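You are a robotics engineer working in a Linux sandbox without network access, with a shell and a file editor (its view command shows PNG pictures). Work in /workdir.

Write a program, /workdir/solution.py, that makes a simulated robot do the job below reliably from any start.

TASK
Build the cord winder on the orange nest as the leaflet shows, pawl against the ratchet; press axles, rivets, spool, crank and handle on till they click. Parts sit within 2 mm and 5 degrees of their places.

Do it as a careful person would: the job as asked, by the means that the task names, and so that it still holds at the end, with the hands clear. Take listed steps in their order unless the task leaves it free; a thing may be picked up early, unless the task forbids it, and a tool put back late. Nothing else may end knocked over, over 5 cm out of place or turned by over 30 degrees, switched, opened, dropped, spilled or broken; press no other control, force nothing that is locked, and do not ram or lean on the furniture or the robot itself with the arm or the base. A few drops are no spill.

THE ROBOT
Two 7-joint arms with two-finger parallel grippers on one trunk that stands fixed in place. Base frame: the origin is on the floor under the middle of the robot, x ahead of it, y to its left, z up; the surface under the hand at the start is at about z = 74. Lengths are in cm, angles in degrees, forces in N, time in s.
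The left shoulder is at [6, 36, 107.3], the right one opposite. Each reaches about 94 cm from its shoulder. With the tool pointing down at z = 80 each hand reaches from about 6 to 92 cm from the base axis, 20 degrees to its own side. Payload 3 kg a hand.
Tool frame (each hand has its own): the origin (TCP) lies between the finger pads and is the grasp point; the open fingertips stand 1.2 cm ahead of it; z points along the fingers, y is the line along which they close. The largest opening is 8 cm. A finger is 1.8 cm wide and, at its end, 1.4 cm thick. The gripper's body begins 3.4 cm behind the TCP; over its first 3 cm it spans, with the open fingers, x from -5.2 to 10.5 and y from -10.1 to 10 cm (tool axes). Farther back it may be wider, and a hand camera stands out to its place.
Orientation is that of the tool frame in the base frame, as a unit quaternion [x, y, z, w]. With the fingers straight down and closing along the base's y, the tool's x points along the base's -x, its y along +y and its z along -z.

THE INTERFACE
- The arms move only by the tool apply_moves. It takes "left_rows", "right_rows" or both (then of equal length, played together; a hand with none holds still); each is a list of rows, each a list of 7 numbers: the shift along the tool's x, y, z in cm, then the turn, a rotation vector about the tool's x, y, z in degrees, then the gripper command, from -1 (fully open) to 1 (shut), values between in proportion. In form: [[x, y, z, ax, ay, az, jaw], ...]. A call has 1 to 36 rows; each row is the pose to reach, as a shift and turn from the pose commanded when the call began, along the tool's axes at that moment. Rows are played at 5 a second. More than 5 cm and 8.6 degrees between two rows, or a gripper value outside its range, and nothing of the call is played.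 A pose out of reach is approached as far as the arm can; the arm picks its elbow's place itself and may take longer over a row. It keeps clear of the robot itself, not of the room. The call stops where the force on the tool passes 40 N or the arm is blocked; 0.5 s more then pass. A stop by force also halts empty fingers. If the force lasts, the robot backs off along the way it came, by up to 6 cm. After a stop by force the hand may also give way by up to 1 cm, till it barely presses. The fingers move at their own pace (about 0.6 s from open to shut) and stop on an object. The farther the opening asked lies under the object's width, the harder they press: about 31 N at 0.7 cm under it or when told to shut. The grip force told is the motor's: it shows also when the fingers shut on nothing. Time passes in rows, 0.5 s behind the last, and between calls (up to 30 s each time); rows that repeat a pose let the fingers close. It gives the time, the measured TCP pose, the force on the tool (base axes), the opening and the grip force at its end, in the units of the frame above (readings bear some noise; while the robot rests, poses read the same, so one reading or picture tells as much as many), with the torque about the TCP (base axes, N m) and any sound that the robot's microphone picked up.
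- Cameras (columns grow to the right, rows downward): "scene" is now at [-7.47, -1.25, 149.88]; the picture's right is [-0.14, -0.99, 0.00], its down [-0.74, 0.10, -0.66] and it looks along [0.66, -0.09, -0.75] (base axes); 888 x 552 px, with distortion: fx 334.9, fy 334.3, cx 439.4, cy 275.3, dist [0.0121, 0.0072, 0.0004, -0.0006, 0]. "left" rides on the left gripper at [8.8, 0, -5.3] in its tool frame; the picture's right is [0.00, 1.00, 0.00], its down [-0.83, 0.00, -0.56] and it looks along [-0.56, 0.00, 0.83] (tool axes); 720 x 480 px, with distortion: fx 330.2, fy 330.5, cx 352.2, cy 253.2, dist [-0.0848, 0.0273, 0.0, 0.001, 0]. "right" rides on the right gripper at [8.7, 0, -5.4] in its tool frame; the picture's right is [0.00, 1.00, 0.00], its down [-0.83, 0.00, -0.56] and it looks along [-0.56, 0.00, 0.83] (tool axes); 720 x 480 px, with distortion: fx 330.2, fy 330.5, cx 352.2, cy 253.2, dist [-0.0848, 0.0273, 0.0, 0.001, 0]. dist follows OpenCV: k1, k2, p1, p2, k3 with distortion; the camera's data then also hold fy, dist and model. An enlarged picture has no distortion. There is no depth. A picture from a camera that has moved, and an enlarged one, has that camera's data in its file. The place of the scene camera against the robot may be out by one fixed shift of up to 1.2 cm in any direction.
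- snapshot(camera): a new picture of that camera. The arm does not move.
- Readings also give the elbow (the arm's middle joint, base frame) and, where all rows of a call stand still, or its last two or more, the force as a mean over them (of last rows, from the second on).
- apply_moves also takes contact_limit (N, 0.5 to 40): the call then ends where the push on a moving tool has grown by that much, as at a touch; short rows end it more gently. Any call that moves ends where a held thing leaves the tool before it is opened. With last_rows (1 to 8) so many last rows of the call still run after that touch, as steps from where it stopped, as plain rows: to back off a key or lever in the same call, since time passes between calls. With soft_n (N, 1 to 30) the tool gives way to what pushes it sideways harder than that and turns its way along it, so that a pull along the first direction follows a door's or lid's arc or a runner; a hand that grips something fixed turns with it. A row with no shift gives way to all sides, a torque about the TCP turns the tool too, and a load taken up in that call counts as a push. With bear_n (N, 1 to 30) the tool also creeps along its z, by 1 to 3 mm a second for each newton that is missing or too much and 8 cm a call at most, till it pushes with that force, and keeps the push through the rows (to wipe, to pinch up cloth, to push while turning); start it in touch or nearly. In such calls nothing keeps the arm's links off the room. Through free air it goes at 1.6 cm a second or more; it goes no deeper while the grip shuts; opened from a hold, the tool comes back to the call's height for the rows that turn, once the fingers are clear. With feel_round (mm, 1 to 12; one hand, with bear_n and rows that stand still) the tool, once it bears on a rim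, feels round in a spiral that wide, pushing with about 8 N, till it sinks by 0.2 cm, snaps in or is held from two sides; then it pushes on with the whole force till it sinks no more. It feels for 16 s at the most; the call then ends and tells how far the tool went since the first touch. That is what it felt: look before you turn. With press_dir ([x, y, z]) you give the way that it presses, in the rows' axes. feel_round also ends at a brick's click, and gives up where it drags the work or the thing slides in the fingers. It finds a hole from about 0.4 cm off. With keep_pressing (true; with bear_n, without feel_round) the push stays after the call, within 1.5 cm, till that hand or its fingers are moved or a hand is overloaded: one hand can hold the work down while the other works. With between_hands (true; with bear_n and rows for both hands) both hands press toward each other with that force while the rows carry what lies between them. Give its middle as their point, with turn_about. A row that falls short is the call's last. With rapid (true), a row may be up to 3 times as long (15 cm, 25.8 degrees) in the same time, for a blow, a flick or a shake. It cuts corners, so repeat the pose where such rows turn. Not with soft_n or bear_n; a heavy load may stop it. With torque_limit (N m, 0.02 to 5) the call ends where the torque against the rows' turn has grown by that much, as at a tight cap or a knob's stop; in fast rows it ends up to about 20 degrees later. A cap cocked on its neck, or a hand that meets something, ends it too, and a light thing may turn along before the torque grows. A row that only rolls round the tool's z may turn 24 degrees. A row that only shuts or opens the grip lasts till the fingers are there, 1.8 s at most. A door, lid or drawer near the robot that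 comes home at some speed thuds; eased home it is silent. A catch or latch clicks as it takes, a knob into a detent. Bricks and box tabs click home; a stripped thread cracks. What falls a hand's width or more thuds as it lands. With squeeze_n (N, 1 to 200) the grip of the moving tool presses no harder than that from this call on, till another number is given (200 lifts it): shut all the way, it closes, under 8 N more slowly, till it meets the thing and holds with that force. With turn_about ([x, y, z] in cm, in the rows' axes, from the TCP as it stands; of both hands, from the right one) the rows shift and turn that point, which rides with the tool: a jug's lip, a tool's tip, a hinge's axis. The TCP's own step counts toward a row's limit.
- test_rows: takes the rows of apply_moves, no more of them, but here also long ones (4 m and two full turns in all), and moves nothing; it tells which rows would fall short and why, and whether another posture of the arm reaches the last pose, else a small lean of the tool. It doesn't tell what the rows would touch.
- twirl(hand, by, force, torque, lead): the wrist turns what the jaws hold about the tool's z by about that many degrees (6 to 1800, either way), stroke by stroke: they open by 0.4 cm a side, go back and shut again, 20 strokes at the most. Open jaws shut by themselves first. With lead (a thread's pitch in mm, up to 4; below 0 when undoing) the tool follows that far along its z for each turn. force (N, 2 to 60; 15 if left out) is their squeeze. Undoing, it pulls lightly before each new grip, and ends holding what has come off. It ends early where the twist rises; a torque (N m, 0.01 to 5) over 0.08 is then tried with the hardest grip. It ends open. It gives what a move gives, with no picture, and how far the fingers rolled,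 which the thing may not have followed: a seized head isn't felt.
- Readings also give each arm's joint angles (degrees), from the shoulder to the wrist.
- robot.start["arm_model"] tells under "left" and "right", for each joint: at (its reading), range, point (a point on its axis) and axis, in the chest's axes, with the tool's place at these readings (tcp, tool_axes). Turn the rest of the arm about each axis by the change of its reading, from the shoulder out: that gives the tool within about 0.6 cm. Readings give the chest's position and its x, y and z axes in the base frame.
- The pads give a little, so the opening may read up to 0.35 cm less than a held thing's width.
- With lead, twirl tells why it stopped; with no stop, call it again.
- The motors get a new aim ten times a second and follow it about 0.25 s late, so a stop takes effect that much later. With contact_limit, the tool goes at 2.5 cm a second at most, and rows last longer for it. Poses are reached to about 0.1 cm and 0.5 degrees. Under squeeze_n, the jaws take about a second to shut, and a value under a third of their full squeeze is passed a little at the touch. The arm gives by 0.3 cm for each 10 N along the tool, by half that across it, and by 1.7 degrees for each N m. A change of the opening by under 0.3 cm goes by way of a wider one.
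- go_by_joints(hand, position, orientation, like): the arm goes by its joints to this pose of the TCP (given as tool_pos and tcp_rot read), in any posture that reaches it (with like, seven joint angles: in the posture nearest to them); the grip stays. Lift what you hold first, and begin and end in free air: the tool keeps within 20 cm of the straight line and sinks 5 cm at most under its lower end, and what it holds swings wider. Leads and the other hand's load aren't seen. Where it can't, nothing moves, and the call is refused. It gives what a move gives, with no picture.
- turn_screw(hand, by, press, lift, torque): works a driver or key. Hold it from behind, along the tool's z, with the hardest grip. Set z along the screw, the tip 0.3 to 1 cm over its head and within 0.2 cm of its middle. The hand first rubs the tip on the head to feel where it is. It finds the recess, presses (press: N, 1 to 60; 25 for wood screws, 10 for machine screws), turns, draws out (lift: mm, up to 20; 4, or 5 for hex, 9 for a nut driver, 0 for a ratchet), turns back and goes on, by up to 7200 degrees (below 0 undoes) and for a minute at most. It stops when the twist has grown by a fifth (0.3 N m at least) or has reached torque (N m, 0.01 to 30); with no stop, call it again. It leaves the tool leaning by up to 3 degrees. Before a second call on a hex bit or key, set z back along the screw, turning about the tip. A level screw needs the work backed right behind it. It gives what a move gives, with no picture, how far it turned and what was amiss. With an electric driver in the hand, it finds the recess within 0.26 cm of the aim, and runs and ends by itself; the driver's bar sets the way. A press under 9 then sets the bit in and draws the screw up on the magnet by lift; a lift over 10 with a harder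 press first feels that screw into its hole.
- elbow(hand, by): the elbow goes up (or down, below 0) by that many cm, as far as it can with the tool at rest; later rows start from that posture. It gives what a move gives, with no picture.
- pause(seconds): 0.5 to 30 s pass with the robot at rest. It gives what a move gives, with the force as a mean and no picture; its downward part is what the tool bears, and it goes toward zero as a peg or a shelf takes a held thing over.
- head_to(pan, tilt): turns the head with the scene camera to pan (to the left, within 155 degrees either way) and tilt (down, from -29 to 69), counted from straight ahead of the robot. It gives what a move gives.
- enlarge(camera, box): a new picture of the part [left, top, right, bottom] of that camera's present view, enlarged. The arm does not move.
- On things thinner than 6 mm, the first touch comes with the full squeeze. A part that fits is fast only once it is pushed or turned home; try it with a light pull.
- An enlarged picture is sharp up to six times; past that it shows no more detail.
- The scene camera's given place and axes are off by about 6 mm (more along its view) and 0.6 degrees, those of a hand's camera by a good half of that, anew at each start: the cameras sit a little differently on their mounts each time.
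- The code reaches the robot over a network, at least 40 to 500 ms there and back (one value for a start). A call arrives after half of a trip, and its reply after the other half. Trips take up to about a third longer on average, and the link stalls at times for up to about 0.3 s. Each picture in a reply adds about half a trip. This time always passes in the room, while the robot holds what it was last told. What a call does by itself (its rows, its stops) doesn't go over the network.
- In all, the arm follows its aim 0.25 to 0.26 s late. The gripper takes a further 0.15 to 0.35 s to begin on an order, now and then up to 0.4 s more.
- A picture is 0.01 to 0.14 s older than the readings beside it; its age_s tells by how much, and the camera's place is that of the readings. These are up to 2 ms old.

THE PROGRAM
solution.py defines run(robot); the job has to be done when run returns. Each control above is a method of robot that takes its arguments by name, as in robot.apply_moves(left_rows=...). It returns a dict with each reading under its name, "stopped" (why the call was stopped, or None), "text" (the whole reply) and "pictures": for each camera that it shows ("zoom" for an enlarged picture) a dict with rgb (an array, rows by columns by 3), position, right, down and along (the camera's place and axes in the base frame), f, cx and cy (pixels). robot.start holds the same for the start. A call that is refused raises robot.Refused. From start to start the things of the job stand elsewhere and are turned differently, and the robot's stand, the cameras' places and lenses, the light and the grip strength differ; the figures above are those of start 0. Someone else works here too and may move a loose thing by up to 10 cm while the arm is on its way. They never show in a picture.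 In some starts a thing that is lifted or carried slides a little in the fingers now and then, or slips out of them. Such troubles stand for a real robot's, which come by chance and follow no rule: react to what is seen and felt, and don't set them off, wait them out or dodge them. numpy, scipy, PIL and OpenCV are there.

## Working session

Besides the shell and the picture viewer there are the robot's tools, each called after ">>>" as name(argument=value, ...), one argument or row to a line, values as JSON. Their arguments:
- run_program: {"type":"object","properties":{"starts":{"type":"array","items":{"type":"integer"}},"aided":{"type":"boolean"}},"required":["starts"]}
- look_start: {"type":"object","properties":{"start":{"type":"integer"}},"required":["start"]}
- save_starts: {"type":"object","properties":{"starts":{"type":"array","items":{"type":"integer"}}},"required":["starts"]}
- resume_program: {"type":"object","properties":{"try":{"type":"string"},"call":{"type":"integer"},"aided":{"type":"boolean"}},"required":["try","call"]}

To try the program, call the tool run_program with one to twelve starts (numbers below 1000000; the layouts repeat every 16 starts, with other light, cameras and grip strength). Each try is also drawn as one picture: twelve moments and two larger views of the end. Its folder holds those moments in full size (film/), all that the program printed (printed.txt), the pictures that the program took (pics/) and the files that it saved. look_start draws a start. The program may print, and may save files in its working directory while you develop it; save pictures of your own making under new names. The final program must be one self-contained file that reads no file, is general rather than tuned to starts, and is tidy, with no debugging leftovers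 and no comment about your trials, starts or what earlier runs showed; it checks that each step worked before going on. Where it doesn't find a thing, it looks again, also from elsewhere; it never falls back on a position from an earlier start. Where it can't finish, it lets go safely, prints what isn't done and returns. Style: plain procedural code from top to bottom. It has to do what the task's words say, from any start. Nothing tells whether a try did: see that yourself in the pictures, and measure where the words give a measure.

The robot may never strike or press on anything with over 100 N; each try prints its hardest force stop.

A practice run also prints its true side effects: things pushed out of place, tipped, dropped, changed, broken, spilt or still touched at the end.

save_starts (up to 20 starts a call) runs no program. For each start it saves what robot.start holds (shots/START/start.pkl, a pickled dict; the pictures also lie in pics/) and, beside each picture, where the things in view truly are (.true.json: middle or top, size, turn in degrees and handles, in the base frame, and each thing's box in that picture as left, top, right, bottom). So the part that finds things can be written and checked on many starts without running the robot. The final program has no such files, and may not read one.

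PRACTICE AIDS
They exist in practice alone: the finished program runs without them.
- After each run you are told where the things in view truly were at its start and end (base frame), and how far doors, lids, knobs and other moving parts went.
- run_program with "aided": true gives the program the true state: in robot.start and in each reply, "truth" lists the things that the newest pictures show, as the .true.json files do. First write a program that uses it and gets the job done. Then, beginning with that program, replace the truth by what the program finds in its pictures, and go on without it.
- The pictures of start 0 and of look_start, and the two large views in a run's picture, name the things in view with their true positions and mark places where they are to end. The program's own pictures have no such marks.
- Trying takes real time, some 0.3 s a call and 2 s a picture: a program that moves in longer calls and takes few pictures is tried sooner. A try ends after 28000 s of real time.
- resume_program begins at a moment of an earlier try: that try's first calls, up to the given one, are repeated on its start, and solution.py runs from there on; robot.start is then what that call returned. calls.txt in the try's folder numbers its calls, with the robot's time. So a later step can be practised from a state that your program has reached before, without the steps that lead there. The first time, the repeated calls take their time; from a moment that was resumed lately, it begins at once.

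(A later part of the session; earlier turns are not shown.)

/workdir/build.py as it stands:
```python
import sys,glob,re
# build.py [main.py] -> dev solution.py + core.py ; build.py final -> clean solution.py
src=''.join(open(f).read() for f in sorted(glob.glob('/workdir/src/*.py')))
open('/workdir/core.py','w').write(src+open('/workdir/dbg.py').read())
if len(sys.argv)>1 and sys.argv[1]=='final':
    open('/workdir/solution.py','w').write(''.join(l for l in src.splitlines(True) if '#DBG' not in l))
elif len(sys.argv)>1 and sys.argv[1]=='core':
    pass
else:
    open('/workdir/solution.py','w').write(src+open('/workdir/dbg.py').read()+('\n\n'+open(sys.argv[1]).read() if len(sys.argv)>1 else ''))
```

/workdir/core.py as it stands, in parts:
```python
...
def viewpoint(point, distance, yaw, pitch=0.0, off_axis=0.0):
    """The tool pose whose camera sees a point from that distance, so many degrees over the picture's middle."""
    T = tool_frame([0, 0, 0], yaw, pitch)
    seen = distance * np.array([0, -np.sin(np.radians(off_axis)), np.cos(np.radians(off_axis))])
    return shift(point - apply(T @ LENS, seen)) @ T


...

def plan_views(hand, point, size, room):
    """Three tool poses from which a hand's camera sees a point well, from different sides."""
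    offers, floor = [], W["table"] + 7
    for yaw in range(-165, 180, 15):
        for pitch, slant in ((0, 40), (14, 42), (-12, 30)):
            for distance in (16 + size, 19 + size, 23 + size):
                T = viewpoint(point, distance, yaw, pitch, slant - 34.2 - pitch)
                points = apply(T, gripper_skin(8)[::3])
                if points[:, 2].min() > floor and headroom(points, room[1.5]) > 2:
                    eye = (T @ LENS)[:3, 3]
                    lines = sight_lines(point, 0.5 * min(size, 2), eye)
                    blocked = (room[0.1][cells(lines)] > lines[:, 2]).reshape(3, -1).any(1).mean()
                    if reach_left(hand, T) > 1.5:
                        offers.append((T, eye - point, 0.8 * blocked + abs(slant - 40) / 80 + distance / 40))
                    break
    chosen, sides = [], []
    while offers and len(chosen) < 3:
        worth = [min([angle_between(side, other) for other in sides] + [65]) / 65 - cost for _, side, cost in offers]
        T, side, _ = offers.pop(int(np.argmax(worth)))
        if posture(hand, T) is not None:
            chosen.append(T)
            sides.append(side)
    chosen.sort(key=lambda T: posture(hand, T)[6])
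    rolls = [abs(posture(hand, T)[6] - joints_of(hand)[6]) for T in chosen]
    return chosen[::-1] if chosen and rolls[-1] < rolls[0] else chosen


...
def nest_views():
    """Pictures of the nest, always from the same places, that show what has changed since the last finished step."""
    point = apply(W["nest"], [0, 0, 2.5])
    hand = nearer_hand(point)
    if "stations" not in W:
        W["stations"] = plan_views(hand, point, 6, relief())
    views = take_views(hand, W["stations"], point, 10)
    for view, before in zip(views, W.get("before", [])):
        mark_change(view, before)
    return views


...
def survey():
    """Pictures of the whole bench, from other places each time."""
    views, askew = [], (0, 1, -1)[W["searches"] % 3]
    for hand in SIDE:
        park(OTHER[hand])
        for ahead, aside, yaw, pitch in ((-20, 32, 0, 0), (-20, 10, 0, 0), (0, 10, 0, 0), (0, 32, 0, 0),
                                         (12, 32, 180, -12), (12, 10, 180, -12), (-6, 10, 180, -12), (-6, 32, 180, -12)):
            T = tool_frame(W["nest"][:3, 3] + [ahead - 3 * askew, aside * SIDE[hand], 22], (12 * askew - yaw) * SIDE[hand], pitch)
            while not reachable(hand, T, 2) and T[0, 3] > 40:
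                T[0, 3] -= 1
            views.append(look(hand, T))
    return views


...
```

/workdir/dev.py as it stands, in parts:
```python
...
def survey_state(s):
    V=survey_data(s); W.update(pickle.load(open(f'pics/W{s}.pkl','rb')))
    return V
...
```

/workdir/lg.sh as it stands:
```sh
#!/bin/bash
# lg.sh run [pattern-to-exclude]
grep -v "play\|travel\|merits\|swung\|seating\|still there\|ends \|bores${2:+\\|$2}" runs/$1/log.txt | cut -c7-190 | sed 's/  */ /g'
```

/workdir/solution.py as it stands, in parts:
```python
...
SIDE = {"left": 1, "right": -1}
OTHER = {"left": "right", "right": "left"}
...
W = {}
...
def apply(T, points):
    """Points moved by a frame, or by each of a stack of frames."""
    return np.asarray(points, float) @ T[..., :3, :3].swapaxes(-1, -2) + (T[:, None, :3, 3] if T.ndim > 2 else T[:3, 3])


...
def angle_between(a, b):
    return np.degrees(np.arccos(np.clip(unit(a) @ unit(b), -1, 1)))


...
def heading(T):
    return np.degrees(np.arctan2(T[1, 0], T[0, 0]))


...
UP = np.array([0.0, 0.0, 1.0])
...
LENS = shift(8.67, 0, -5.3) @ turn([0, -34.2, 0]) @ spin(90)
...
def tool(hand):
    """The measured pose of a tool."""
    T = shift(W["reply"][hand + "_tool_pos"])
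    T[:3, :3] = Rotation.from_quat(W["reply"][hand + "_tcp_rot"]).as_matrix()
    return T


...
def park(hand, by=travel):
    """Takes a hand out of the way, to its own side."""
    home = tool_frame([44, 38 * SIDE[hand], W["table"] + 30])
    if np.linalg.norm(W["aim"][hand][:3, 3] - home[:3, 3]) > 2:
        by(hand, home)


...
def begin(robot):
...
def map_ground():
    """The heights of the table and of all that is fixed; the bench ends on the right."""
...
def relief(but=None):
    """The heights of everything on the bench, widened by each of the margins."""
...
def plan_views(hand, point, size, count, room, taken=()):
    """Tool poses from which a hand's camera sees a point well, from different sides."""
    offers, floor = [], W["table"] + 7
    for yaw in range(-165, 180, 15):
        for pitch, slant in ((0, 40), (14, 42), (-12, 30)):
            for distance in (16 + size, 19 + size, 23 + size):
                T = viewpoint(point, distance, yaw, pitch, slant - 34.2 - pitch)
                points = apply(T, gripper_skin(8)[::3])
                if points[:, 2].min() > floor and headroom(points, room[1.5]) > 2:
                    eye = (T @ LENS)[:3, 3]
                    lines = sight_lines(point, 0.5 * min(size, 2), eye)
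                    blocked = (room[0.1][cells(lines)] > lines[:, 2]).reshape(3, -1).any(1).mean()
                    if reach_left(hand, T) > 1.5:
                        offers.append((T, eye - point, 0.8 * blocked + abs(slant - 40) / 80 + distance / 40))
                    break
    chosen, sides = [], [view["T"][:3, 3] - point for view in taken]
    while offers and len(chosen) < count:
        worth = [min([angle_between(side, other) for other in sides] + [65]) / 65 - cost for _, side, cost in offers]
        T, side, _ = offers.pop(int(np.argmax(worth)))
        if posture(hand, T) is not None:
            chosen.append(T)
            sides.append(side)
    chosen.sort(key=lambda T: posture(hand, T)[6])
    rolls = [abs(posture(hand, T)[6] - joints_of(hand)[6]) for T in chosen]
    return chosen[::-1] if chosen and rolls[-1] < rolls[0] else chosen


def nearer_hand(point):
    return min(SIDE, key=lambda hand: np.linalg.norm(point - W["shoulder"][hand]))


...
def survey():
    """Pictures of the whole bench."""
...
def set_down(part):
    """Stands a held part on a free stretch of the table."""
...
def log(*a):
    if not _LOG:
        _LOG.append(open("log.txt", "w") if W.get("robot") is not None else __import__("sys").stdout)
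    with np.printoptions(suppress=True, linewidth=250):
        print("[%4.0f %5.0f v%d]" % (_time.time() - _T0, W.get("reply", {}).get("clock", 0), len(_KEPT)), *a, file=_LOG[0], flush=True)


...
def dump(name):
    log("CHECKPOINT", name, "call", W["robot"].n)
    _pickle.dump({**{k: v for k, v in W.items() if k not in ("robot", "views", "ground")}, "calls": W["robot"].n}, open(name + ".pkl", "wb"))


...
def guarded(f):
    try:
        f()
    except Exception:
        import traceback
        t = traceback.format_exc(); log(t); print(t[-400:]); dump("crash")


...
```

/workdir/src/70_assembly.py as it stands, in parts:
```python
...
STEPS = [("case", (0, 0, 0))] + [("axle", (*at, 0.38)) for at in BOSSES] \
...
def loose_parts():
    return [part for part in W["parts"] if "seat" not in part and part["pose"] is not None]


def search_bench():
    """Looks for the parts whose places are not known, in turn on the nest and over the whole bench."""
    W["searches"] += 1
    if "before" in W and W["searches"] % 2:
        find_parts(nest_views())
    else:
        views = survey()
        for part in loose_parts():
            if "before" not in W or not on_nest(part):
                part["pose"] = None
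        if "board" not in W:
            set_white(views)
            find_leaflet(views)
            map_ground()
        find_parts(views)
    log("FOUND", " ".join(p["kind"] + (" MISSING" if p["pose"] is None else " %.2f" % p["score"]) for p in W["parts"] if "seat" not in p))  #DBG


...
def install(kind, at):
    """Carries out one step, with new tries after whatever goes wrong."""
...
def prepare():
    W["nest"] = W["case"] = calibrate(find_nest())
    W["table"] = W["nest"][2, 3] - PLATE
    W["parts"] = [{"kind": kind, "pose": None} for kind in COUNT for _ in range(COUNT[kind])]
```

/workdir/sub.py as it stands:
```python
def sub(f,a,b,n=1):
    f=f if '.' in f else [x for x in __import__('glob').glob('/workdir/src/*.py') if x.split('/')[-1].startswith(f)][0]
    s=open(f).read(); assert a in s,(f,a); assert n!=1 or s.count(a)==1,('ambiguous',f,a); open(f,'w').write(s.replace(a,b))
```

View /workdir/pics/a.png

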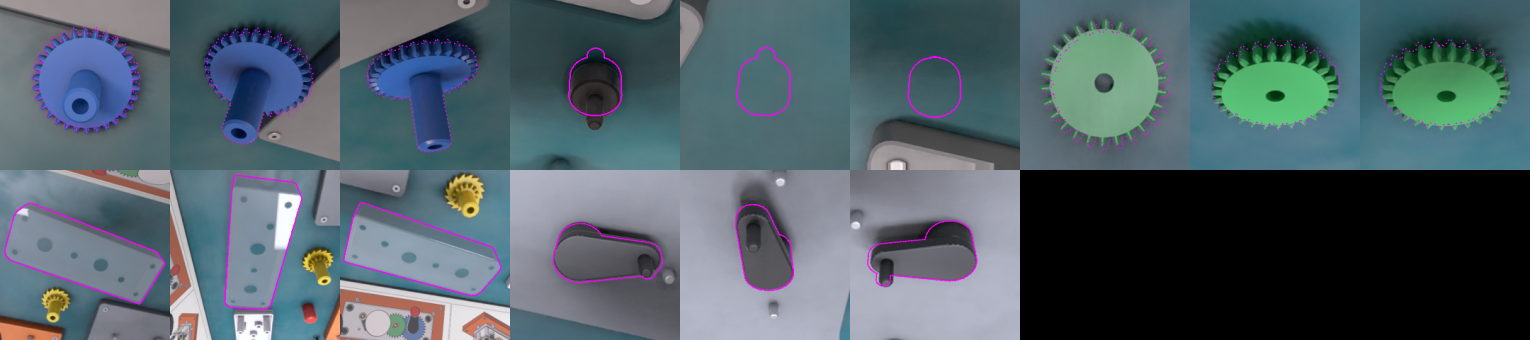

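```bash
cd /workdir && python3 - <<'E'
from sub import sub
sub('40','''    views, askew = [], (0, 1, -1)[W["searches"] % 3]
    for hand in SIDE:
        park(OTHER[hand])
''','''    views, askew = [], (1, 0, -1)[W["searches"] % 3]
    for hand in SIDE:
        park(OTHER[hand])
''')
sub('70','''        views = survey()
        for part in loose_parts():''','''        hands_clear()
        views = survey()
        for part in loose_parts():''')
sub('70','''def search_bench():''','''def hands_clear():
    for hand in sorted(SIDE, key=lambda name: -tool(name)[2, 3]):
        park(hand, go if "ground" in W else travel)


def search_bench():''')
sub('37','''def plan_views(hand, point, size, room):''','''def plan_views(hand, point, size, room, floor=7):''')
sub('37','''    offers, floor = [], W["table"] + 7
''','''    offers = []
''')
sub('37','''points[:, 2].min() > floor and''','''points[:, 2].min() > W["table"] + floor and''')
sub('37','''plan_views(hand, point, 6, relief())''','''plan_views(hand, point, 6, relief(), 12)''')
s=open('src/70_assembly.py').read()
s+='''

def finish():
    """Sets down whatever is still held and takes both hands clear."""
    for action in [recover] + [lambda part=part: set_down(part) for part in loose_parts() if "hand" in part] + [hands_clear]:
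        try:
            action()
        except Exception as trouble:
            print(f"While clearing the hands: {trouble}.")


def run(robot):
    begin(robot)
    left = list(STEPS)
    try:
        prepare()
        while left:
            install(*left[0])
            left.pop(0)
        print("The cord winder is built.")
    except Exception as trouble:
        print(f"Stopped: {trouble}. Not fitted: {', '.join(kind for kind, _ in left)}.")
    finish()
'''
open('src/70_assembly.py','w').write(s)
E
cat > m.py <<'E'
import resource
def main():
    if "nest" not in W:
        prepare()
        log("nest", W["nest"][:3, 3], heading(W["nest"]))
    for k, step in enumerate(STEPS):
        if k < W.get("done", 0): continue
        install(*step)
        W["done"] = k + 1
        dump("s%d" % k)
        log("RSS", resource.getrusage(resource.RUSAGE_SELF).ru_maxrss // 1024, "cpu", round(_time.process_time()))
    print("ALL DONE")

def run(robot):
    begin(robot)
    guarded(main)
    finish()
E
python3 build.py m.py; python3 -m pyflakes solution.py 2>&1 | head; cat > t.py <<'E'
from dev import *
for s in (2,4,6,13):
    V=survey_state(s); map_ground(); W['reply']={h+'_joint angles':[0,0,0,100,0,50,0] for h in SIDE}
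    point = apply(W["nest"], [0, 0, 2.5]); hand=nearer_hand(point)
    st=plan_views(hand, point, 6, relief(), 12)
    print(s,hand,[(np.round((T@LENS)[:3,3]-point,1),round(angle_between((T@LENS)[:3,3]-point,UP))) for T in st])
E
timeout 100 python3 t.py
```

```text
python3.13: No module named pyflakes
2 left [(array([-15.5,  -8.9,  12.8]), 54), (array([-8.9, 15.5, 12.8]), 54), (array([10.1,  2.7, 19.4]), 28)]
4 right [(array([-8.9, 15.5, 12.8]), 54), (array([-15.5,  -8.9,  12.8]), 54), (array([10.1,  2.7, 19.4]), 28)]
6 right [(array([-8.9, 15.5, 12.8]), 54), (array([-15.5,  -8.9,  12.8]), 54), (array([10.1,  2.7, 19.4]), 28)]
13 right [(array([-8.9, 15.5, 12.8]), 54), (array([-15.5,  -8.9,  12.8]), 54), (array([10.1,  2.7, 19.4]), 28)]
```

```bash
cd /workdir && python3 - <<'E'
from sub import sub
sub('37','''for pitch, slant in ((0, 40), (14, 42), (-12, 30)):''','''for pitch, over, price in ((0, 6, 0), (14, -6, 0.025), (-12, 8, 0.125)):''')
sub('37','''viewpoint(point, distance, yaw, pitch, slant - 34.2 - pitch)''','''viewpoint(point, distance, yaw, pitch, over)''')
sub('37','''0.8 * blocked + abs(slant - 40) / 80 + distance / 40''','''0.8 * blocked + price + distance / 40''')
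E
python3 build.py m.py
```

```text
(no output)
```

>>> run_program(
  starts=[2,3,5,7,8,14],
  aided=true,
)

```text
start 2: the program ran to its end; ended at 2366 s after 1471 calls; force stops 0; side effects: none; picture: runs/025_start2/film.png
truly, at the start (base frame, cm): white gear case middle [81.6, 10.4, 75.7], turned -80.0 degrees; clear gear cover middle [82.8, -11.1, 75.3], turned -91.0 degrees; blue drive gear middle [77.5, -28.4, 75.8], turned 3.0 degrees; green idler gear middle [47.6, -1.5, 74.6], turned 2.0 degrees; yellow ratchet gear middle [69.7, -24.9, 77.0], turned -119.0 degrees; long black pawl middle [69.9, 26.7, 75.9], turned 27.0 degrees; brass spacer middle [49.6, 5.2, 74.4], turned 135.0 degrees; brass spacer middle [52.9, -7.6, 74.4], turned 3.0 degrees; steel axle middle [50.0, 26.2, 75.7], turned 10.0 degrees; steel axle middle [57.4, 1.4, 75.7], turned -7.0 degrees; steel axle middle [56.1, 10.5, 75.7], turned 115.0 degrees; steel axle middle [79.9, 25.8, 75.7], turned -81.0 degrees; black push rivet middle [60.4, -10.7, 74.9], turned 154.0 degrees; black push rivet middle [56.4, 4.7, 74.9], turned 4.0 degrees; black push rivet middle [87.4, 32.8, 74.9], turned -176.0 degrees; black push rivet middle [46.4, 3.6, 74.9], turned 83.0 degrees
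truly, at the end (base frame, cm): white gear case middle [63.9, 1.5, 76.9], turned -90.0 degrees; clear gear cover middle [82.4, -11.1, 75.3], turned -92.0 degrees; blue drive gear middle [63.9, 5.9, 78.2], turned 40.0 degrees; green idler gear middle [63.9, 2.7, 77.0], turned 7.0 degrees; yellow ratchet gear middle [63.9, -0.3, 78.2], turned -90.0 degrees; long black pawl middle [64.0, -2.6, 77.0], turned -88.0 degrees; brass spacer middle [63.9, 2.7, 78.1], turned 157.0 degrees; brass spacer middle [63.1, -3.0, 78.1], turned -15.0 degrees; steel axle middle [63.9, -0.3, 77.3], turned 7.0 degrees; steel axle middle [63.9, 5.9, 77.3], turned -16.0 degrees; steel axle middle [63.9, 2.7, 77.3], turned 79.0 degrees; steel axle middle [63.2, -3.1, 77.3], turned -108.0 degrees; black push rivet middle [60.4, -10.7, 74.9], turned 154.0 degrees; black push rivet middle [56.4, 4.7, 74.9], turned 4.0 degrees; black push rivet middle [87.4, 32.8, 74.9], turned -176.0 degrees; black push rivet middle [46.4, 3.6, 74.9], turned 83.0 degrees
Traceback (most recent call last):
  File "solution.py", line 2206, in guarded
    f()
    ~^^
  File "solution.py", line 2219, in main
    install(*step)
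    ~~~~~~~^^^^^^^
  File "solution.py", line 2083, in install
    raise Trouble(next((str(trouble) for trouble in troubles[::-1] if trouble), f"the {kind} is lost or does not go in"))
<run_path>.Trouble: the cover is lost or does not go in

start 3: the program ran to its end; ended at 678 s after 372 calls; force stops 0; side effects: none; picture: runs/025_start3/film.png
truly, at the start (base frame, cm): white gear case middle [75.1, 7.1, 75.7], turned -91.0 degrees; clear gear cover middle [73.1, -17.8, 75.3], turned -81.0 degrees; blue drive gear middle [49.2, -2.8, 75.8], turned -63.0 degrees; green idler gear middle [60.8, -1.8, 75.8], turned 25.0 degrees; yellow ratchet gear middle [58.1, -15.5, 76.5], turned -3.0 degrees; long black pawl middle [65.2, 20.0, 75.9], turned 102.0 degrees; brass spacer middle [57.0, -8.6, 75.6], turned -15.0 degrees; brass spacer middle [47.0, -17.0, 74.4], turned -168.0 degrees; steel axle middle [77.4, 17.4, 75.7], turned -16.0 degrees; steel axle middle [48.6, 32.9, 75.7], turned 93.0 degrees; steel axle middle [38.7, 18.3, 75.7], turned -6.0 degrees; steel axle middle [63.7, 8.2, 75.7], turned -113.0 degrees; black push rivet middle [77.7, 30.8, 74.9], turned 31.0 degrees; black push rivet middle [71.7, 22.5, 74.9], turned -136.0 degrees; black push rivet middle [49.9, 13.2, 74.9], turned 115.0 degrees; black push rivet middle [68.5, -2.2, 74.9], turned -80.0 degrees
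truly, at the end (base frame, cm): white gear case middle [59.0, -3.5, 76.9], turned -90.0 degrees; clear gear cover middle [73.1, -17.8, 75.3], turned -81.0 degrees; blue drive gear middle [49.2, -2.8, 75.8], turned -63.0 degrees; green idler gear middle [41.4, -0.2, 74.6], turned 42.0 degrees; yellow ratchet gear middle [58.1, -15.5, 76.5], turned -3.0 degrees; long black pawl middle [65.2, 20.0, 75.9], turned 102.0 degrees; brass spacer middle [43.4, -6.8, 74.4], turned 25.0 degrees; brass spacer middle [47.0, -17.0, 74.4], turned -168.0 degrees; steel axle middle [77.4, 17.4, 75.7], turned -16.0 degrees; steel axle middle [48.6, 32.9, 75.7], turned 93.0 degrees; steel axle middle [38.7, 18.3, 75.7], turned -6.0 degrees; steel axle middle [47.3, 5.4, 75.7], turned -113.0 degrees; black push rivet middle [77.7, 30.8, 74.9], turned 31.0 degrees; black push rivet middle [71.7, 22.5, 74.9], turned -136.0 degrees; black push rivet middle [49.9, 13.2, 74.9], turned 115.0 degrees; black push rivet middle [68.5, -2.2, 74.9], turned -80.0 degrees
Traceback (most recent call last):
  File "solution.py", line 2206, in guarded
    f()
    ~^^
  File "solution.py", line 2219, in main
    install(*step)
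    ~~~~~~~^^^^^^^
  File "solution.py", line 2083, in install
    raise Trouble(next((str(trouble) for trouble in troubles[::-1] if trouble), f"the {kind} is lost or does not go in"))
<run_path>.Trouble: a pose is out of reach

start 5: the program ran to its end; ended at 930 s after 469 calls; force stops 0; side effects: none; picture: runs/025_start5/film.png
truly, at the start (base frame, cm): white gear case middle [80.9, 21.7, 75.7], turned -87.0 degrees; clear gear cover middle [78.6, -26.5, 75.3], turned 87.0 degrees; blue drive gear middle [56.9, -9.8, 75.8], turned 113.0 degrees; green idler gear middle [52.3, -2.8, 74.6], turned 96.0 degrees; yellow ratchet gear middle [55.5, -17.6, 75.8], turned 34.0 degrees; long black pawl middle [51.6, 31.0, 74.7], turned -48.0 degrees; brass spacer middle [55.0, 13.2, 74.4], turned -119.0 degrees; brass spacer middle [64.3, 2.0, 75.6], turned -86.0 degrees; steel axle middle [51.8, 10.3, 75.7], turned -158.0 degrees; steel axle middle [72.0, 14.3, 75.7], turned 139.0 degrees; steel axle middle [71.3, 0.1, 74.4], turned 90.0 degrees; steel axle middle [80.2, 35.6, 75.7], turned -7.0 degrees; black push rivet middle [69.8, 11.3, 74.9], turned 166.0 degrees; black push rivet middle [78.8, 2.2, 74.9], turned 14.0 degrees; black push rivet middle [42.9, 16.1, 74.9], turned -163.0 degrees; black push rivet middle [64.0, 35.9, 74.9], turned 145.0 degrees
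truly, at the end (base frame, cm): white gear case middle [64.0, 1.5, 76.9], turned -90.0 degrees; clear gear cover middle [78.6, -26.5, 75.3], turned 87.0 degrees; blue drive gear middle [56.9, -9.8, 75.8], turned 113.0 degrees; green idler gear middle [52.3, -2.8, 74.6], turned 96.0 degrees; yellow ratchet gear middle [55.5, -17.6, 75.8], turned 34.0 degrees; long black pawl middle [51.6, 31.0, 74.7], turned -48.0 degrees; brass spacer middle [55.0, 13.2, 74.4], turned -119.0 degrees; brass spacer middle [49.1, 2.9, 74.4], turned -106.0 degrees; steel axle middle [51.8, 10.3, 75.7], turned -158.0 degrees; steel axle middle [72.0, 14.3, 75.7], turned 139.0 degrees; steel axle middle [71.3, 0.1, 74.4], turned 90.0 degrees; steel axle middle [80.2, 35.6, 75.7], turned -7.0 degrees; black push rivet middle [69.8, 11.3, 74.9], turned 166.0 degrees; black push rivet middle [44.1, 5.7, 74.9], turned -17.0 degrees; black push rivet middle [42.9, 16.1, 74.9], turned -163.0 degrees; black push rivet middle [64.0, 35.9, 74.9], turned 145.0 degrees
raceback (most recent call last):
  File "solution.py", line 2206, in guarded
    f()
    ~^^
  File "solution.py", line 2219, in main
    install(*step)
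    ~~~~~~~^^^^^^^
  File "solution.py", line 2083, in install
    raise Trouble(next((str(trouble) for trouble in troubles[::-1] if trouble), f"the {kind} is lost or does not go in"))
<run_path>.Trouble: the axle cannot be gripped where it lies

start 7: the program ran to its end; ended at 818 s after 493 calls; force stops 0; side effects: none; picture: runs/025_start7/film.png
truly, at the start (base frame, cm): white gear case middle [76.5, 8.7, 75.7], turned -87.0 degrees; clear gear cover middle [74.4, -22.1, 75.3], turned -99.0 degrees; blue drive gear middle [57.8, -39.1, 77.0], turned -48.0 degrees; green idler gear middle [59.2, -13.8, 75.8], turned -84.0 degrees; yellow ratchet gear middle [58.8, -6.6, 77.0], turned -3.0 degrees; long black pawl middle [61.2, 25.8, 74.7], turned 95.0 degrees; brass spacer middle [44.5, 21.4, 74.4], turned 139.0 degrees; brass spacer middle [57.3, 13.4, 75.6], turned 8.0 degrees; steel axle middle [76.6, 27.1, 75.7], turned 76.0 degrees; steel axle middle [48.1, -6.4, 75.7], turned 24.0 degrees; steel axle middle [72.2, 10.8, 74.9], turned 95.0 degrees; steel axle middle [59.0, 2.3, 75.7], turned -72.0 degrees; black push rivet middle [63.2, 4.2, 74.9], turned -37.0 degrees; black push rivet middle [52.4, -3.6, 74.9], turned 107.0 degrees; black push rivet middle [48.7, -13.9, 74.9], turned 68.0 degrees; black push rivet middle [65.3, -5.2, 74.9], turned 110.0 degrees
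truly, at the end (base frame, cm): white gear case middle [59.1, -8.5, 76.9], turned -91.0 degrees; clear gear cover middle [74.4, -22.1, 75.3], turned -99.0 degrees; blue drive gear middle [57.8, -39.1, 77.0], turned -48.0 degrees; green idler gear middle [42.8, -10.8, 74.6], turned -54.0 degrees; yellow ratchet gear middle [42.1, -2.8, 75.8], turned 30.0 degrees; long black pawl middle [61.2, 25.8, 74.7], turned 95.0 degrees; brass spacer middle [44.5, 21.4, 74.4], turned 139.0 degrees; brass spacer middle [57.3, 13.4, 75.6], turned 8.0 degrees; steel axle middle [76.6, 27.1, 75.7], turned 76.0 degrees; steel axle middle [59.1, -7.3, 77.3], turned -3.0 degrees; steel axle middle [72.5, 10.7, 74.5], turned 90.0 degrees; steel axle middle [59.2, -4.1, 77.3], turned -73.0 degrees; black push rivet middle [63.2, 4.2, 74.9], turned -37.0 degrees; black push rivet middle [52.4, -3.6, 74.9], turned 107.0 degrees; black push rivet middle [48.7, -13.9, 74.9], turned 68.0 degrees; black push rivet middle [65.3, -5.2, 74.9], turned 110.0 degrees
raceback (most recent call last):
  File "solution.py", line 2206, in guarded
    f()
    ~^^
  File "solution.py", line 2219, in main
    install(*step)
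    ~~~~~~~^^^^^^^
  File "solution.py", line 2083, in install
    raise Trouble(next((str(trouble) for trouble in troubles[::-1] if trouble), f"the {kind} is lost or does not go in"))
<run_path>.Trouble: the axle cannot be gripped where it lies

start 8: the program ran to its end; ended at 2609 s after 1545 calls; force stops 0; side effects: none; picture: runs/025_start8/film.png
truly, at the start (base frame, cm): white gear case middle [81.0, 6.5, 75.7], turned -90.0 degrees; clear gear cover middle [80.9, -13.3, 75.3], turned -97.0 degrees; blue drive gear middle [61.3, -5.5, 77.0], turned -45.0 degrees; green idler gear middle [85.4, -39.7, 74.6], turned -20.0 degrees; yellow ratchet gear middle [73.4, -11.6, 75.8], turned 4.0 degrees; long black pawl middle [69.0, 16.8, 75.9], turned -56.0 degrees; brass spacer middle [82.1, 26.7, 74.4], turned -179.0 degrees; brass spacer middle [57.0, 7.4, 74.4], turned -120.0 degrees; steel axle middle [51.5, 7.2, 75.7], turned -155.0 degrees; steel axle middle [64.4, -15.3, 74.8], turned -134.0 degrees; steel axle middle [86.6, 22.4, 75.7], turned 109.0 degrees; steel axle middle [50.5, -12.4, 75.7], turned -142.0 degrees; black push rivet middle [69.8, 7.2, 74.9], turned 12.0 degrees; black push rivet middle [76.3, 23.7, 74.9], turned -39.0 degrees; black push rivet middle [50.2, 1.7, 74.9], turned -25.0 degrees; black push rivet middle [60.0, 29.5, 74.9], turned 53.0 degrees
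truly, at the end (base frame, cm): white gear case middle [63.9, -3.5, 76.9], turned -89.0 degrees; clear gear cover middle [80.9, -13.3, 75.3], turned -97.0 degrees; blue drive gear middle [52.1, -5.5, 75.8], turned -8.0 degrees; green idler gear middle [85.4, -39.7, 74.6], turned -20.0 degrees; yellow ratchet gear middle [73.4, -11.6, 75.8], turned 4.0 degrees; long black pawl middle [69.0, 16.8, 75.9], turned -56.0 degrees; brass spacer middle [82.1, 26.7, 74.4], turned -179.0 degrees; brass spacer middle [57.0, 7.4, 74.4], turned -120.0 degrees; steel axle middle [63.9, 0.9, 77.3], turned -173.0 degrees; steel axle middle [43.4, 1.1, 74.5], turned 175.0 degrees; steel axle middle [86.6, 22.4, 75.7], turned 109.0 degrees; steel axle middle [63.9, -2.3, 77.3], turned -129.0 degrees; black push rivet middle [69.8, 7.2, 74.9], turned 12.0 degrees; black push rivet middle [76.3, 23.7, 74.9], turned -39.0 degrees; black push rivet middle [49.7, 1.5, 74.9], turned 31.0 degrees; black push rivet middle [60.0, 29.5, 74.9], turned 53.0 degrees
Traceback (most recent call last):
  File "solution.py", line 2206, in guarded
    f()
    ~^^
  File "solution.py", line 2219, in main
    install(*step)
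    ~~~~~~~^^^^^^^
  File "solution.py", line 2083, in install
    raise Trouble(next((str(trouble) for trouble in troubles[::-1] if trouble), f"the {kind} is lost or does not go in"))
<run_path>.Trouble: the axle is lost or does not go in

start 14: the program ran to its end; ended at 1113 s after 555 calls; force stops 0; side effects: none; picture: runs/025_start14/film.png
truly, at the start (base frame, cm): white gear case middle [77.1, 10.6, 75.7], turned -90.0 degrees; clear gear cover middle [76.0, -13.0, 75.3], turned -100.0 degrees; blue drive gear middle [58.2, 4.4, 77.0], turned 139.0 degrees; green idler gear middle [63.8, 19.4, 75.8], turned -151.0 degrees; yellow ratchet gear middle [49.6, -2.9, 75.8], turned -169.0 degrees; long black pawl middle [56.6, 24.4, 75.9], turned -158.0 degrees; brass spacer middle [59.8, 28.7, 75.6], turned -146.0 degrees; brass spacer middle [51.3, 11.9, 74.4], turned 95.0 degrees; steel axle middle [73.3, 33.0, 75.7], turned -101.0 degrees; steel axle middle [72.4, 21.8, 74.4], turned 69.0 degrees; steel axle middle [39.6, 3.9, 75.7], turned -154.0 degrees; steel axle middle [66.3, 12.5, 75.7], turned -45.0 degrees; black push rivet middle [60.9, 13.2, 74.9], turned 87.0 degrees; black push rivet middle [52.5, 6.8, 74.9], turned 11.0 degrees; black push rivet middle [66.7, 36.4, 74.9], turned -16.0 degrees; black push rivet middle [70.3, 10.3, 74.9], turned -146.0 degrees
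truly, at the end (base frame, cm): white gear case middle [59.0, 1.5, 76.9], turned -90.0 degrees; clear gear cover middle [76.0, -13.0, 75.3], turned -100.0 degrees; blue drive gear middle [40.7, -3.7, 75.8], turned 117.0 degrees; green idler gear middle [39.0, 4.8, 74.6], turned 118.0 degrees; yellow ratchet gear middle [49.6, -2.9, 75.8], turned -169.0 degrees; long black pawl middle [56.6, 24.4, 75.9], turned -158.0 degrees; brass spacer middle [59.8, 28.7, 75.6], turned -146.0 degrees; brass spacer middle [51.3, 11.9, 74.4], turned 95.0 degrees; steel axle middle [73.3, 33.0, 75.7], turned -101.0 degrees; steel axle middle [72.4, 21.8, 74.4], turned 69.0 degrees; steel axle middle [59.0, 2.7, 77.3], turned -141.0 degrees; steel axle middle [59.0, 5.9, 77.3], turned -18.0 degrees; black push rivet middle [60.9, 13.2, 74.9], turned 87.0 degrees; black push rivet middle [52.5, 6.8, 74.9], turned 11.0 degrees; black push rivet middle [66.7, 36.4, 74.9], turned -16.0 degrees; black push rivet middle [70.3, 10.3, 74.9], turned -146.0 degrees
raceback (most recent call last):
  File "solution.py", line 2206, in guarded
    f()
    ~^^
  File "solution.py", line 2219, in main
    install(*step)
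    ~~~~~~~^^^^^^^
  File "solution.py", line 2083, in install
    raise Trouble(next((str(trouble) for trouble in troubles[::-1] if trouble), f"the {kind} is lost or does not go in"))
<run_path>.Trouble: the axle cannot be gripped where it lies
```

```bash
cd /workdir; ./lg.sh 025_start2 "sink\|press" | cut -c1-150
```

```text
 78 v19] calib 62 rms mm 0.155 [-0.4 -0.119 0.594 -0.115 0.386 0.199 0.133 -0.393 -0.091 0.004 0.371 0.22 0.057 0.008 -0.034 0.019]
 78 v19] calib 62 rms mm 0.156 [-0.4 -0.12 0.594 -0.115 0.385 0.201 0.132 -0.394 -0.091 0.002 0.373 0.222 0.057 0.007 -0.034 0.017]
 78 v19] nest [63.95699989 1.5074378 75.16609764] -89.98261148665907
 140 v35] FOUND case 0.99 spool 0.91 blue 0.97 green 0.90 yellow 0.99 handle 0.94 spacer 0.94 spacer 0.93 cover 0.88 crank 0.95 pawl 0.94 rivet 0.92 r
 185 v38] LOCATE spool 0.84 [ 66.87 -10.1 75.05] 0 
 185 v38] PICK spool right cost 0.44 w 4.4 lean 0 tip [0. 0. 0.35]
 210 v40] IN HAND spool score 0.81 moved(tool) [ 0.057 0. -0.213] [0. 0. 0.] 
 210 v40] SET DOWN spool 0.32 [39.5 0.9 75.3]
 245 v43] LOCATE case 0.96 [81.54 10.43 73.97] 0 TRUTH d [-0.06 0.03 -0.03] tilt 0.0/0 yaw -79.6/-80.0
 245 v43] PICK case left cost 1.26 w 1.0 lean 0 tip [-7. -1.9 1.35]
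 275 v46] IN HAND case score 0.94 moved(tool) [-0.048 -0.017 0.077] [-0. 0. -0.1] TRUTH d [-0.01 -0.02 -0.05] tilt 0.2/0 yaw -119.9/-120.0
 275 v46] SET DOWN case 0.02 [40.6 20.2 76.5]
 312 v49] LOCATE case 0.9 [44.37 13.81 73.97] 0 TRUTH d [-0.03 0.01 -0.03] tilt 0.0/0 yaw -74.9/-75.0
 312 v49] PICK case left cost 1.12 w 5.8 lean 0 tip [0. 0. 0.25]
 340 v52] IN HAND case score 0.79 moved(tool) [-0.021 -0.017 -0.016] [ 0. -0. -0.] TRUTH d [-0.01 0.03 0.04] tilt 0.1/0 yaw -115.0/-115.0
 364 v52] LOWER case 0.01 False
 364 v52] MOUNTED case 0.01 True
 382 v55] SITS case [-0.03 -0.04 -0.03] 0.2 agree 0.82 crisp 0.96 TRUTH d [ 0.01 0.03 -0.07] tilt 0.0/0 yaw -89.8/-90.0
 382 v55] CASE [-0.025 -0.043 0. ] 0.14 0.89 0.96 TRUTH d [ 0.01 0.03 -0.03] tilt 0.0/0 yaw -89.8/-90.0
 382 v55] CHECKPOINT s0 call 254
 382 v55] RSS 287 cpu 70
 396 v58] LOCATE axle 0.67 [57.38 1.36 73.97] 0 TRUTH d [-0.02 -0.04 -0.03] tilt 0.0/0 yaw -4.7/-7.0
 396 v58] PICK axle left cost 0.47 w 0.6 lean 0 tip [ 0. -0. 1.45]
 422 v61] IN HAND axle score 0.87 moved(tool) [0.051 0. 0.001] [0. 0. 0.] TRUTH d [-0.01 0.03 -0.03] tilt 0.4/0 yaw -14.9/-16.0
 446 v61] LOWER axle -0.06 True
 446 v61] MOUNTED axle -0.06 True
 464 v64] SITS axle [ 0.04 -0.02 -0.09] -2.1 agree 0.45 crisp 0.72 TRUTH d [ 0.03 0.01 -0.15] tilt 0.0/0 yaw -17.2/-16.0
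 464 v64] CASE [-0.039 -0.028 0. ] 0.14 0.92 0.96 TRUTH d [ 0.03 0.05 -0.03] tilt 0.0/0 yaw -89.8/-90.0
 464 v64] CHECKPOINT s1 call 312
 464 v64] RSS 287 cpu 75
 478 v67] LOCATE axle 0.79 [56.06 10.47 73.97] 0 TRUTH d [-0.04 -0.03 -0.03] tilt 0.0/0 yaw 6.9/115.0
 478 v67] PICK axle left cost 0.45 w 0.6 lean 0 tip [ 0. -0. 1.15]
 501 v70] IN HAND axle score 0.81 moved(tool) [ 0.044 -0. -0.052] [0. 0. 0.] TRUTH d [-0. 0. 0.01] tilt 0.1/0 yaw -44.7/63.0
 525 v70] LOWER axle 0.01 True
 525 v70] MOUNTED axle 0.01 True
 545 v73] SITS axle [ 0.01 -0.02 -0.1 ] 4.7 agree 0.55 crisp 0.77 TRUTH d [ 0.02 -0.05 -0.15] tilt 0.0/0 yaw -25.1/79.0
 545 v73] CASE [-0.074 -0.027 0. ] 0.04 0.94 0.96 TRUTH d [-0.07 0.08 -0.03] tilt 0.0/0 yaw -89.9/-90.0
 545 v73] CHECKPOINT s2 call 368
 545 v73] RSS 287 cpu 80
 560 v76] LOCATE axle 0.81 [50.02 26.19 73.97] 0 TRUTH d [ 0.02 -0.01 -0.03] tilt 0.0/0 yaw 5.1/10.0
 560 v76] PICK axle left cost 0.45 w 0.6 lean 0 tip [ 0. -0. 1.15]
 583 v79] IN HAND axle score 0.8 moved(tool) [ 0.033 -0. -0.04 ] [0. 0. 0.] TRUTH d [ 0.01 -0. 0.01] tilt 0.4/0 yaw -29.8/-24.0
 608 v79] LOWER axle -0.01 True
 608 v79] MOUNTED axle -0.01 True
 627 v82] SITS axle [ 0.02 -0.06 -0.07] -6.3 agree 0.53 crisp 0.85 TRUTH d [-0.05 0.01 -0.12] tilt 0.0/0 yaw -6.5/7.0
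 627 v82] CASE [-0.07 -0.008 0. ] 0.07 0.94 0.96 TRUTH d [-0.05 -0.02 -0.03] tilt 0.0/0 yaw -89.9/-90.0
 627 v82] CHECKPOINT s3 call 424
 627 v82] RSS 287 cpu 85
 642 v85] LOCATE axle 0.9 [79.89 25.76 73.97] 0 TRUTH d [-0.01 -0.04 -0.03] tilt 0.0/0 yaw 7.9/-81.0
 642 v85] PICK axle left cost 0.61 w 0.6 lean 0 tip [ 0. -0. 1.65]
 661 v86] TROUBLE Trouble('the axle slipped out of the fingers') 
 680 v89] FOUND spool 0.91 blue 0.97 green 0.90 yellow 0.99 handle 0.94 spacer 0.94 spacer 0.93 cover 0.88 crank 0.95 pawl 0.94 rivet 0.92 rivet 0.91 
 748 v105] FOUND spool 0.99 blue 0.97 green 0.90 yellow 0.99 handle 0.95 spacer 0.93 spacer 0.95 cover 0.89 crank 0.95 pawl 0.96 rivet 0.93 rivet 0.93
 798 v108] LOCATE axle 0.83 [77.77 23.29 73.97] 0 TRUTH d [-0.03 -0.01 -0.03] tilt 0.0/0 yaw 6.8/-73.0
 798 v108] PICK axle left cost 0.57 w 0.6 lean 0 tip [ 0. -0. 1.65]
 822 v111] IN HAND axle score 0.87 moved(tool) [ 0.035 -0. -0.02 ] [0. 0. 0.] TRUTH d [-0. 0.05 -0.02] tilt 0.3/0 yaw -29.8/-109.0
 848 v111] LOWER axle -0.05 True
 848 v111] MOUNTED axle -0.05 True
 867 v114] SITS axle [ 0.03 -0.04 -0.08] -2.7 agree 0.45 crisp 0.76 TRUTH d [-0.04 0.03 -0.13] tilt 0.0/2 yaw -32.7/-108.0
 867 v114] CASE [-0.103 0.004 0. ] -0.02 0.94 0.97 TRUTH d [-0.04 0.01 -0.03] tilt 0.0/0 yaw -90.0/-90.0
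 867 v114] CHECKPOINT s4 call 567
 867 v114] RSS 336 cpu 125
 888 v117] LOCATE blue 0.78 [ 77.5 -28.4 73.97] 0 TRUTH d [-0. 0. 0.02] tilt 0.0/0 yaw -9.1/3.0
 888 v117] PICK blue right cost 0.98 w 1.4 lean 0 tip [0. 0. 2.75]
 918 v120] IN HAND blue score 0.78 moved(tool) [0.043 0. 0.011] [-0. -0. 0.1] TRUTH d [-0. -0.04 -0.01] tilt 0.3/0 yaw 30.1/42.0
 950 v120] LOWER blue -0.07 False
 952 v120] MOUNTED blue -0.07 True
 976 v123] SITS blue [ 0.04 0.02 -0.08] 1.6 agree 0.93 crisp 0.76 TRUTH d [-0.02 0.05 -0.03] tilt 0.0/0 yaw 31.5/42.0
 976 v123] CASE [-0.115 0.027 0. ] -0.2 0.92 0.96 TRUTH d [-0.02 0.02 -0.03] tilt 0.0/0 yaw -90.2/-90.0
 976 v123] CHECKPOINT s5 call 639
 976 v123] RSS 337 cpu 132
 998 v126] LOCATE yellow 0.84 [ 69.73 -24.89 75.17] 0 TRUTH d [0.03 0.01 0.02] tilt 0.0/0 yaw 60.7/-119.0
 998 v126] PICK yellow right cost 0.92 w 1.4 lean 0 tip [ 0. -0. 2.75]
 1020 v127] TROUBLE Trouble('the yellow slipped out of the fingers') 
 1040 v130] FOUND spool 0.99 green 0.90 yellow MISSING handle 0.95 spacer 0.93 spacer 0.95 cover 0.89 crank 0.95 pawl 0.96 rivet 0.93 rivet 0.93 rivet
 1108 v146] FOUND spool 0.99 green 0.90 yellow 0.99 handle 0.95 spacer 0.95 spacer 0.93 cover 0.89 crank 0.95 pawl 0.96 rivet 0.93 rivet 0.93 rivet 0.
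 1147 v149] LOCATE yellow 0.03 [ 68.04 -23.6 75.17] 0 TRUTH d [ 2.24 -6.2 0.02] tilt 0.0/0 yaw 50.5/-130.0
 1167 v152] FOUND spool 0.99 green 0.90 yellow 0.99 handle 0.95 spacer 0.95 spacer 0.93 cover 0.89 crank 0.95 pawl 0.96 rivet 0.93 rivet 0.93 rivet 0.
 1188 v155] LOCATE yellow 0.87 [ 65.77 -17.36 75.17] 0 TRUTH d [-0.03 0.04 0.02] tilt 0.0/0 yaw 49.3/-130.0
 1188 v155] PICK yellow right cost 0.92 w 1.4 lean 0 tip [0. 0. 2.75]
 1217 v158] IN HAND yellow score 0.84 moved(tool) [ 0.035 -0. 0.001] [ 0. -0. 0.1] TRUTH d [ 0.02 -0.05 -0.09] tilt 0.2/0 yaw 89.4/-90.0
 1249 v158] LOWER yellow -0.06 False
 1252 v158] MOUNTED yellow -0.06 True
 1276 v161] SITS yellow [-0. 0.06 -0.04] -1.5 agree 0.94 crisp 0.73 TRUTH d [-0.08 0.01 0. ] tilt 0.0/0 yaw 88.2/-90.0
 1276 v161] CASE [-0.121 0.007 0. ] -0.23 0.89 0.96 TRUTH d [-0.04 0.03 -0.03] tilt 0.0/0 yaw -90.2/-90.0
 1276 v161] CHECKPOINT s6 call 820
 1276 v161] RSS 352 cpu 170
 1290 v164] LOCATE pawl 0.7 [70.68 26.16 75.17] 0 TRUTH d [ 0.05 -0. -0.08] tilt 0.0/0 yaw 28.0/27.0
 1290 v164] PICK pawl left cost 2.15 w 1.3 lean 15 tip [-0.2 0.12 0.63]
 1325 v167] IN HAND pawl score 0.94 moved(tool) [ 0.098 -0.019 -0.012] [ 0.6 -0. -2.1] TRUTH d [-0.03 0.09 -0.05] tilt 15.0/14 yaw -56.9/-56.0
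 1358 v167] LOWER pawl -0.04 False
 1363 v167] MOUNTED pawl -0.04 True
 1382 v170] SITS pawl [ 0.11 -0. -0.1 ] 1.3 agree 0.81 crisp 0.87 TRUTH d [-0.04 -0.07 -0.06] tilt 0.0/2 yaw -88.9/-88.0
 1382 v170] CASE [-0.086 -0.001 0. ] -0.1 0.88 0.96 TRUTH d [-0.04 -0.01 -0.03] tilt 0.0/0 yaw -90.1/-90.0
 1382 v170] CHECKPOINT s7 call 893
 1382 v170] RSS 352 cpu 176
 1403 v173] LOCATE green 0.75 [47.61 -1.64 73.94] 0 TRUTH d [ 0.01 -0.14 0. ] tilt 0.0/0 yaw 2.3/2.0
 1403 v173] PICK green left cost 1.17 w 4.18 lean 0 tip [-0. -0. 0.4]
 1431 v176] IN HAND green score 0.8 moved(tool) [ 0.217 -0. -0.115] [-0. 0. -0.2] TRUTH d [0.09 0.12 0.01] tilt 0.3/3 yaw -24.7/-25.0
 1464 v176] LOWER green -0.02 False
 1468 v176] MOUNTED green -0.02 True
 1487 v179] SITS green [-0.05 -0.07 -0.03] -1.9 agree 0.93 crisp 0.68 TRUTH d [0.02 0.05 0.03] tilt 0.0/1 yaw 4.9/7.0
 1487 v179] CASE [-0.028 -0.022 0. ] 0.13 0.87 0.96 TRUTH d [-0.06 0.04 -0.03] tilt 0.0/0 yaw -89.9/-90.0
 1487 v179] CHECKPOINT s8 call 963
 1487 v179] RSS 352 cpu 182
 1501 v182] LOCATE spacer 0.79 [49.61 5.14 73.97] 0 TRUTH d [ 0.01 -0.06 -0.03] tilt 0.0/0 yaw 22.9/135.0
 1501 v182] PICK spacer left cost 2.14 w 1.2 lean 0 tip [-0. -0. 0.15]
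 1524 v185] IN HAND spacer score 0.94 moved(tool) [ 0.052 -0. -0.069] [0. 0. 0.] TRUTH d [-0.01 0.05 -0.01] tilt 0.1/0 yaw 45.0/157.0
 1549 v185] LOWER spacer -0.02 False
 1552 v185] MOUNTED spacer -0.02 True
 1570 v188] SITS spacer [-0.07 -0.01 -0.06] -12.1 agree 0.64 crisp 0.89 TRUTH d [-0.01 0.01 -0.07] tilt 0.0/0 yaw 33.1/157.0
 1570 v188] CASE [-0.027 -0.03 0. ] 0.23 0.87 0.97 TRUTH d [ 0.03 0.03 -0.03] tilt 0.0/0 yaw -89.7/-90.0
 1570 v188] CHECKPOINT s9 call 1023
 1570 v188] RSS 352 cpu 189
 1593 v191] LOCATE spacer 0.74 [52.83 -7.58 73.97] 0 TRUTH d [-0.07 0.02 -0.03] tilt 0.0/0 yaw 1.9/3.0
 1593 v191] PICK spacer right cost 2.14 w 1.2 lean 0 tip [0. 0. 0.15]
 1616 v194] IN HAND spacer score 0.85 moved(tool) [ 0.026 0. -0.06 ] [0. 0. 0.] TRUTH d [ 0.01 -0.04 -0.04] tilt 0.1/0 yaw 14.9/15.0
 1640 v194] LOWER spacer -0.04 False
 1643 v194] MOUNTED spacer -0.04 True
 1667 v197] SITS spacer [-0.03 -0. -0.02] -3.3 agree 0.82 crisp 0.88 TRUTH d [ 0.02 -0.06 -0.02] tilt 0.0/1 yaw -17.9/-15.0
 1667 v197] CASE [-0.042 -0.03 0. ] 0.14 0.86 0.96 TRUTH d [ 0.03 0.05 -0.03] tilt 0.0/0 yaw -89.8/-90.0
 1667 v197] CHECKPOINT s10 call 1087
 1667 v197] RSS 352 cpu 196
 1690 v200] LOCATE cover 0.74 [ 82.78 -11.11 73.97] 0 TRUTH d [-0.02 -0.01 0.02] tilt 0.0/0 yaw -91.7/-91.0
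 1743 v203] LOCATE cover 0.13 [ 79.12 -10.68 73.98] 0 TRUTH d [-3.58 0.42 0.03] tilt 0.0/0 yaw -128.1/-92.0
 1765 v206] FOUND spool 0.99 handle 0.95 cover MISSING crank 0.95 rivet 0.93 rivet 0.93 rivet 0.91 rivet 0.90
 1834 v222] FOUND spool 0.99 handle 0.95 cover 0.90 crank 0.95 rivet 0.93 rivet 0.92 rivet 0.91 rivet 0.90
 1864 v225] LOCATE cover 0.75 [ 82.73 -11.1 73.97] 0 TRUTH d [0.03 0. 0.02] tilt 0.0/0 yaw -91.7/-92.0
 1911 v228] LOCATE cover 0.15 [ 79.29 -11.01 74.02] 0 TRUTH d [-3.31 0.09 0.07] tilt 0.0/0 yaw -123.8/-92.0
 1933 v231] FOUND spool 0.99 handle 0.95 cover MISSING crank 0.95 rivet 0.93 rivet 0.92 rivet 0.91 rivet 0.90
 2001 v247] FOUND spool 0.99 handle 0.93 cover 0.88 crank 0.95 rivet 0.89 rivet 0.91 rivet 0.93 rivet 0.90
 2030 v250] LOCATE cover 0.73 [ 82.61 -11.12 73.97] 0 TRUTH d [ 0.01 -0.02 0.02] tilt 0.0/0 yaw -91.8/-92.0
 2081 v253] LOCATE cover 0.13 [ 79.23 -11.05 74.04] 0 TRUTH d [-3.37 0.05 0.09] tilt 0.0/0 yaw 55.9/-92.0
 2104 v256] FOUND spool 0.99 handle 0.93 cover MISSING crank 0.95 rivet 0.89 rivet 0.91 rivet 0.93 rivet 0.90
 2170 v272] FOUND spool 0.99 handle 0.94 cover 0.88 crank 0.94 rivet 0.94 rivet 0.92 rivet 0.91 rivet 0.85
 2200 v275] LOCATE cover 0.74 [ 82.54 -11.12 73.97] 0 TRUTH d [-0.06 -0.02 0.02] tilt 0.0/0 yaw -92.0/-92.0
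 2248 v278] LOCATE cover 0.13 [ 79.12 -11.08 74.02] 0 TRUTH d [-3.28 0.02 0.07] tilt 0.0/0 yaw 56.0/-92.0
 2270 v281] FOUND spool 0.99 handle 0.94 cover MISSING crank 0.94 rivet 0.94 rivet 0.92 rivet 0.91 rivet 0.85
 2339 v297] FOUND spool 1.00 handle 0.94 cover 0.88 crank 0.95 rivet 0.93 rivet 0.92 rivet 0.91 rivet 0.90
 2339 v297] Traceback (most recent call last):
 "solution.py", line 2206, in guarded
)
^
 "solution.py", line 2219, in main
stall(*step)
~~~~~^^^^^^^
 "solution.py", line 2083, in install
ise Trouble(next((str(trouble) for trouble in troubles[::-1] if trouble), f"the {kind} is lost or does not go in"))
ath>.Trouble: the cover is lost or does not go in

 2339 v297] CHECKPOINT crash call 1469
```

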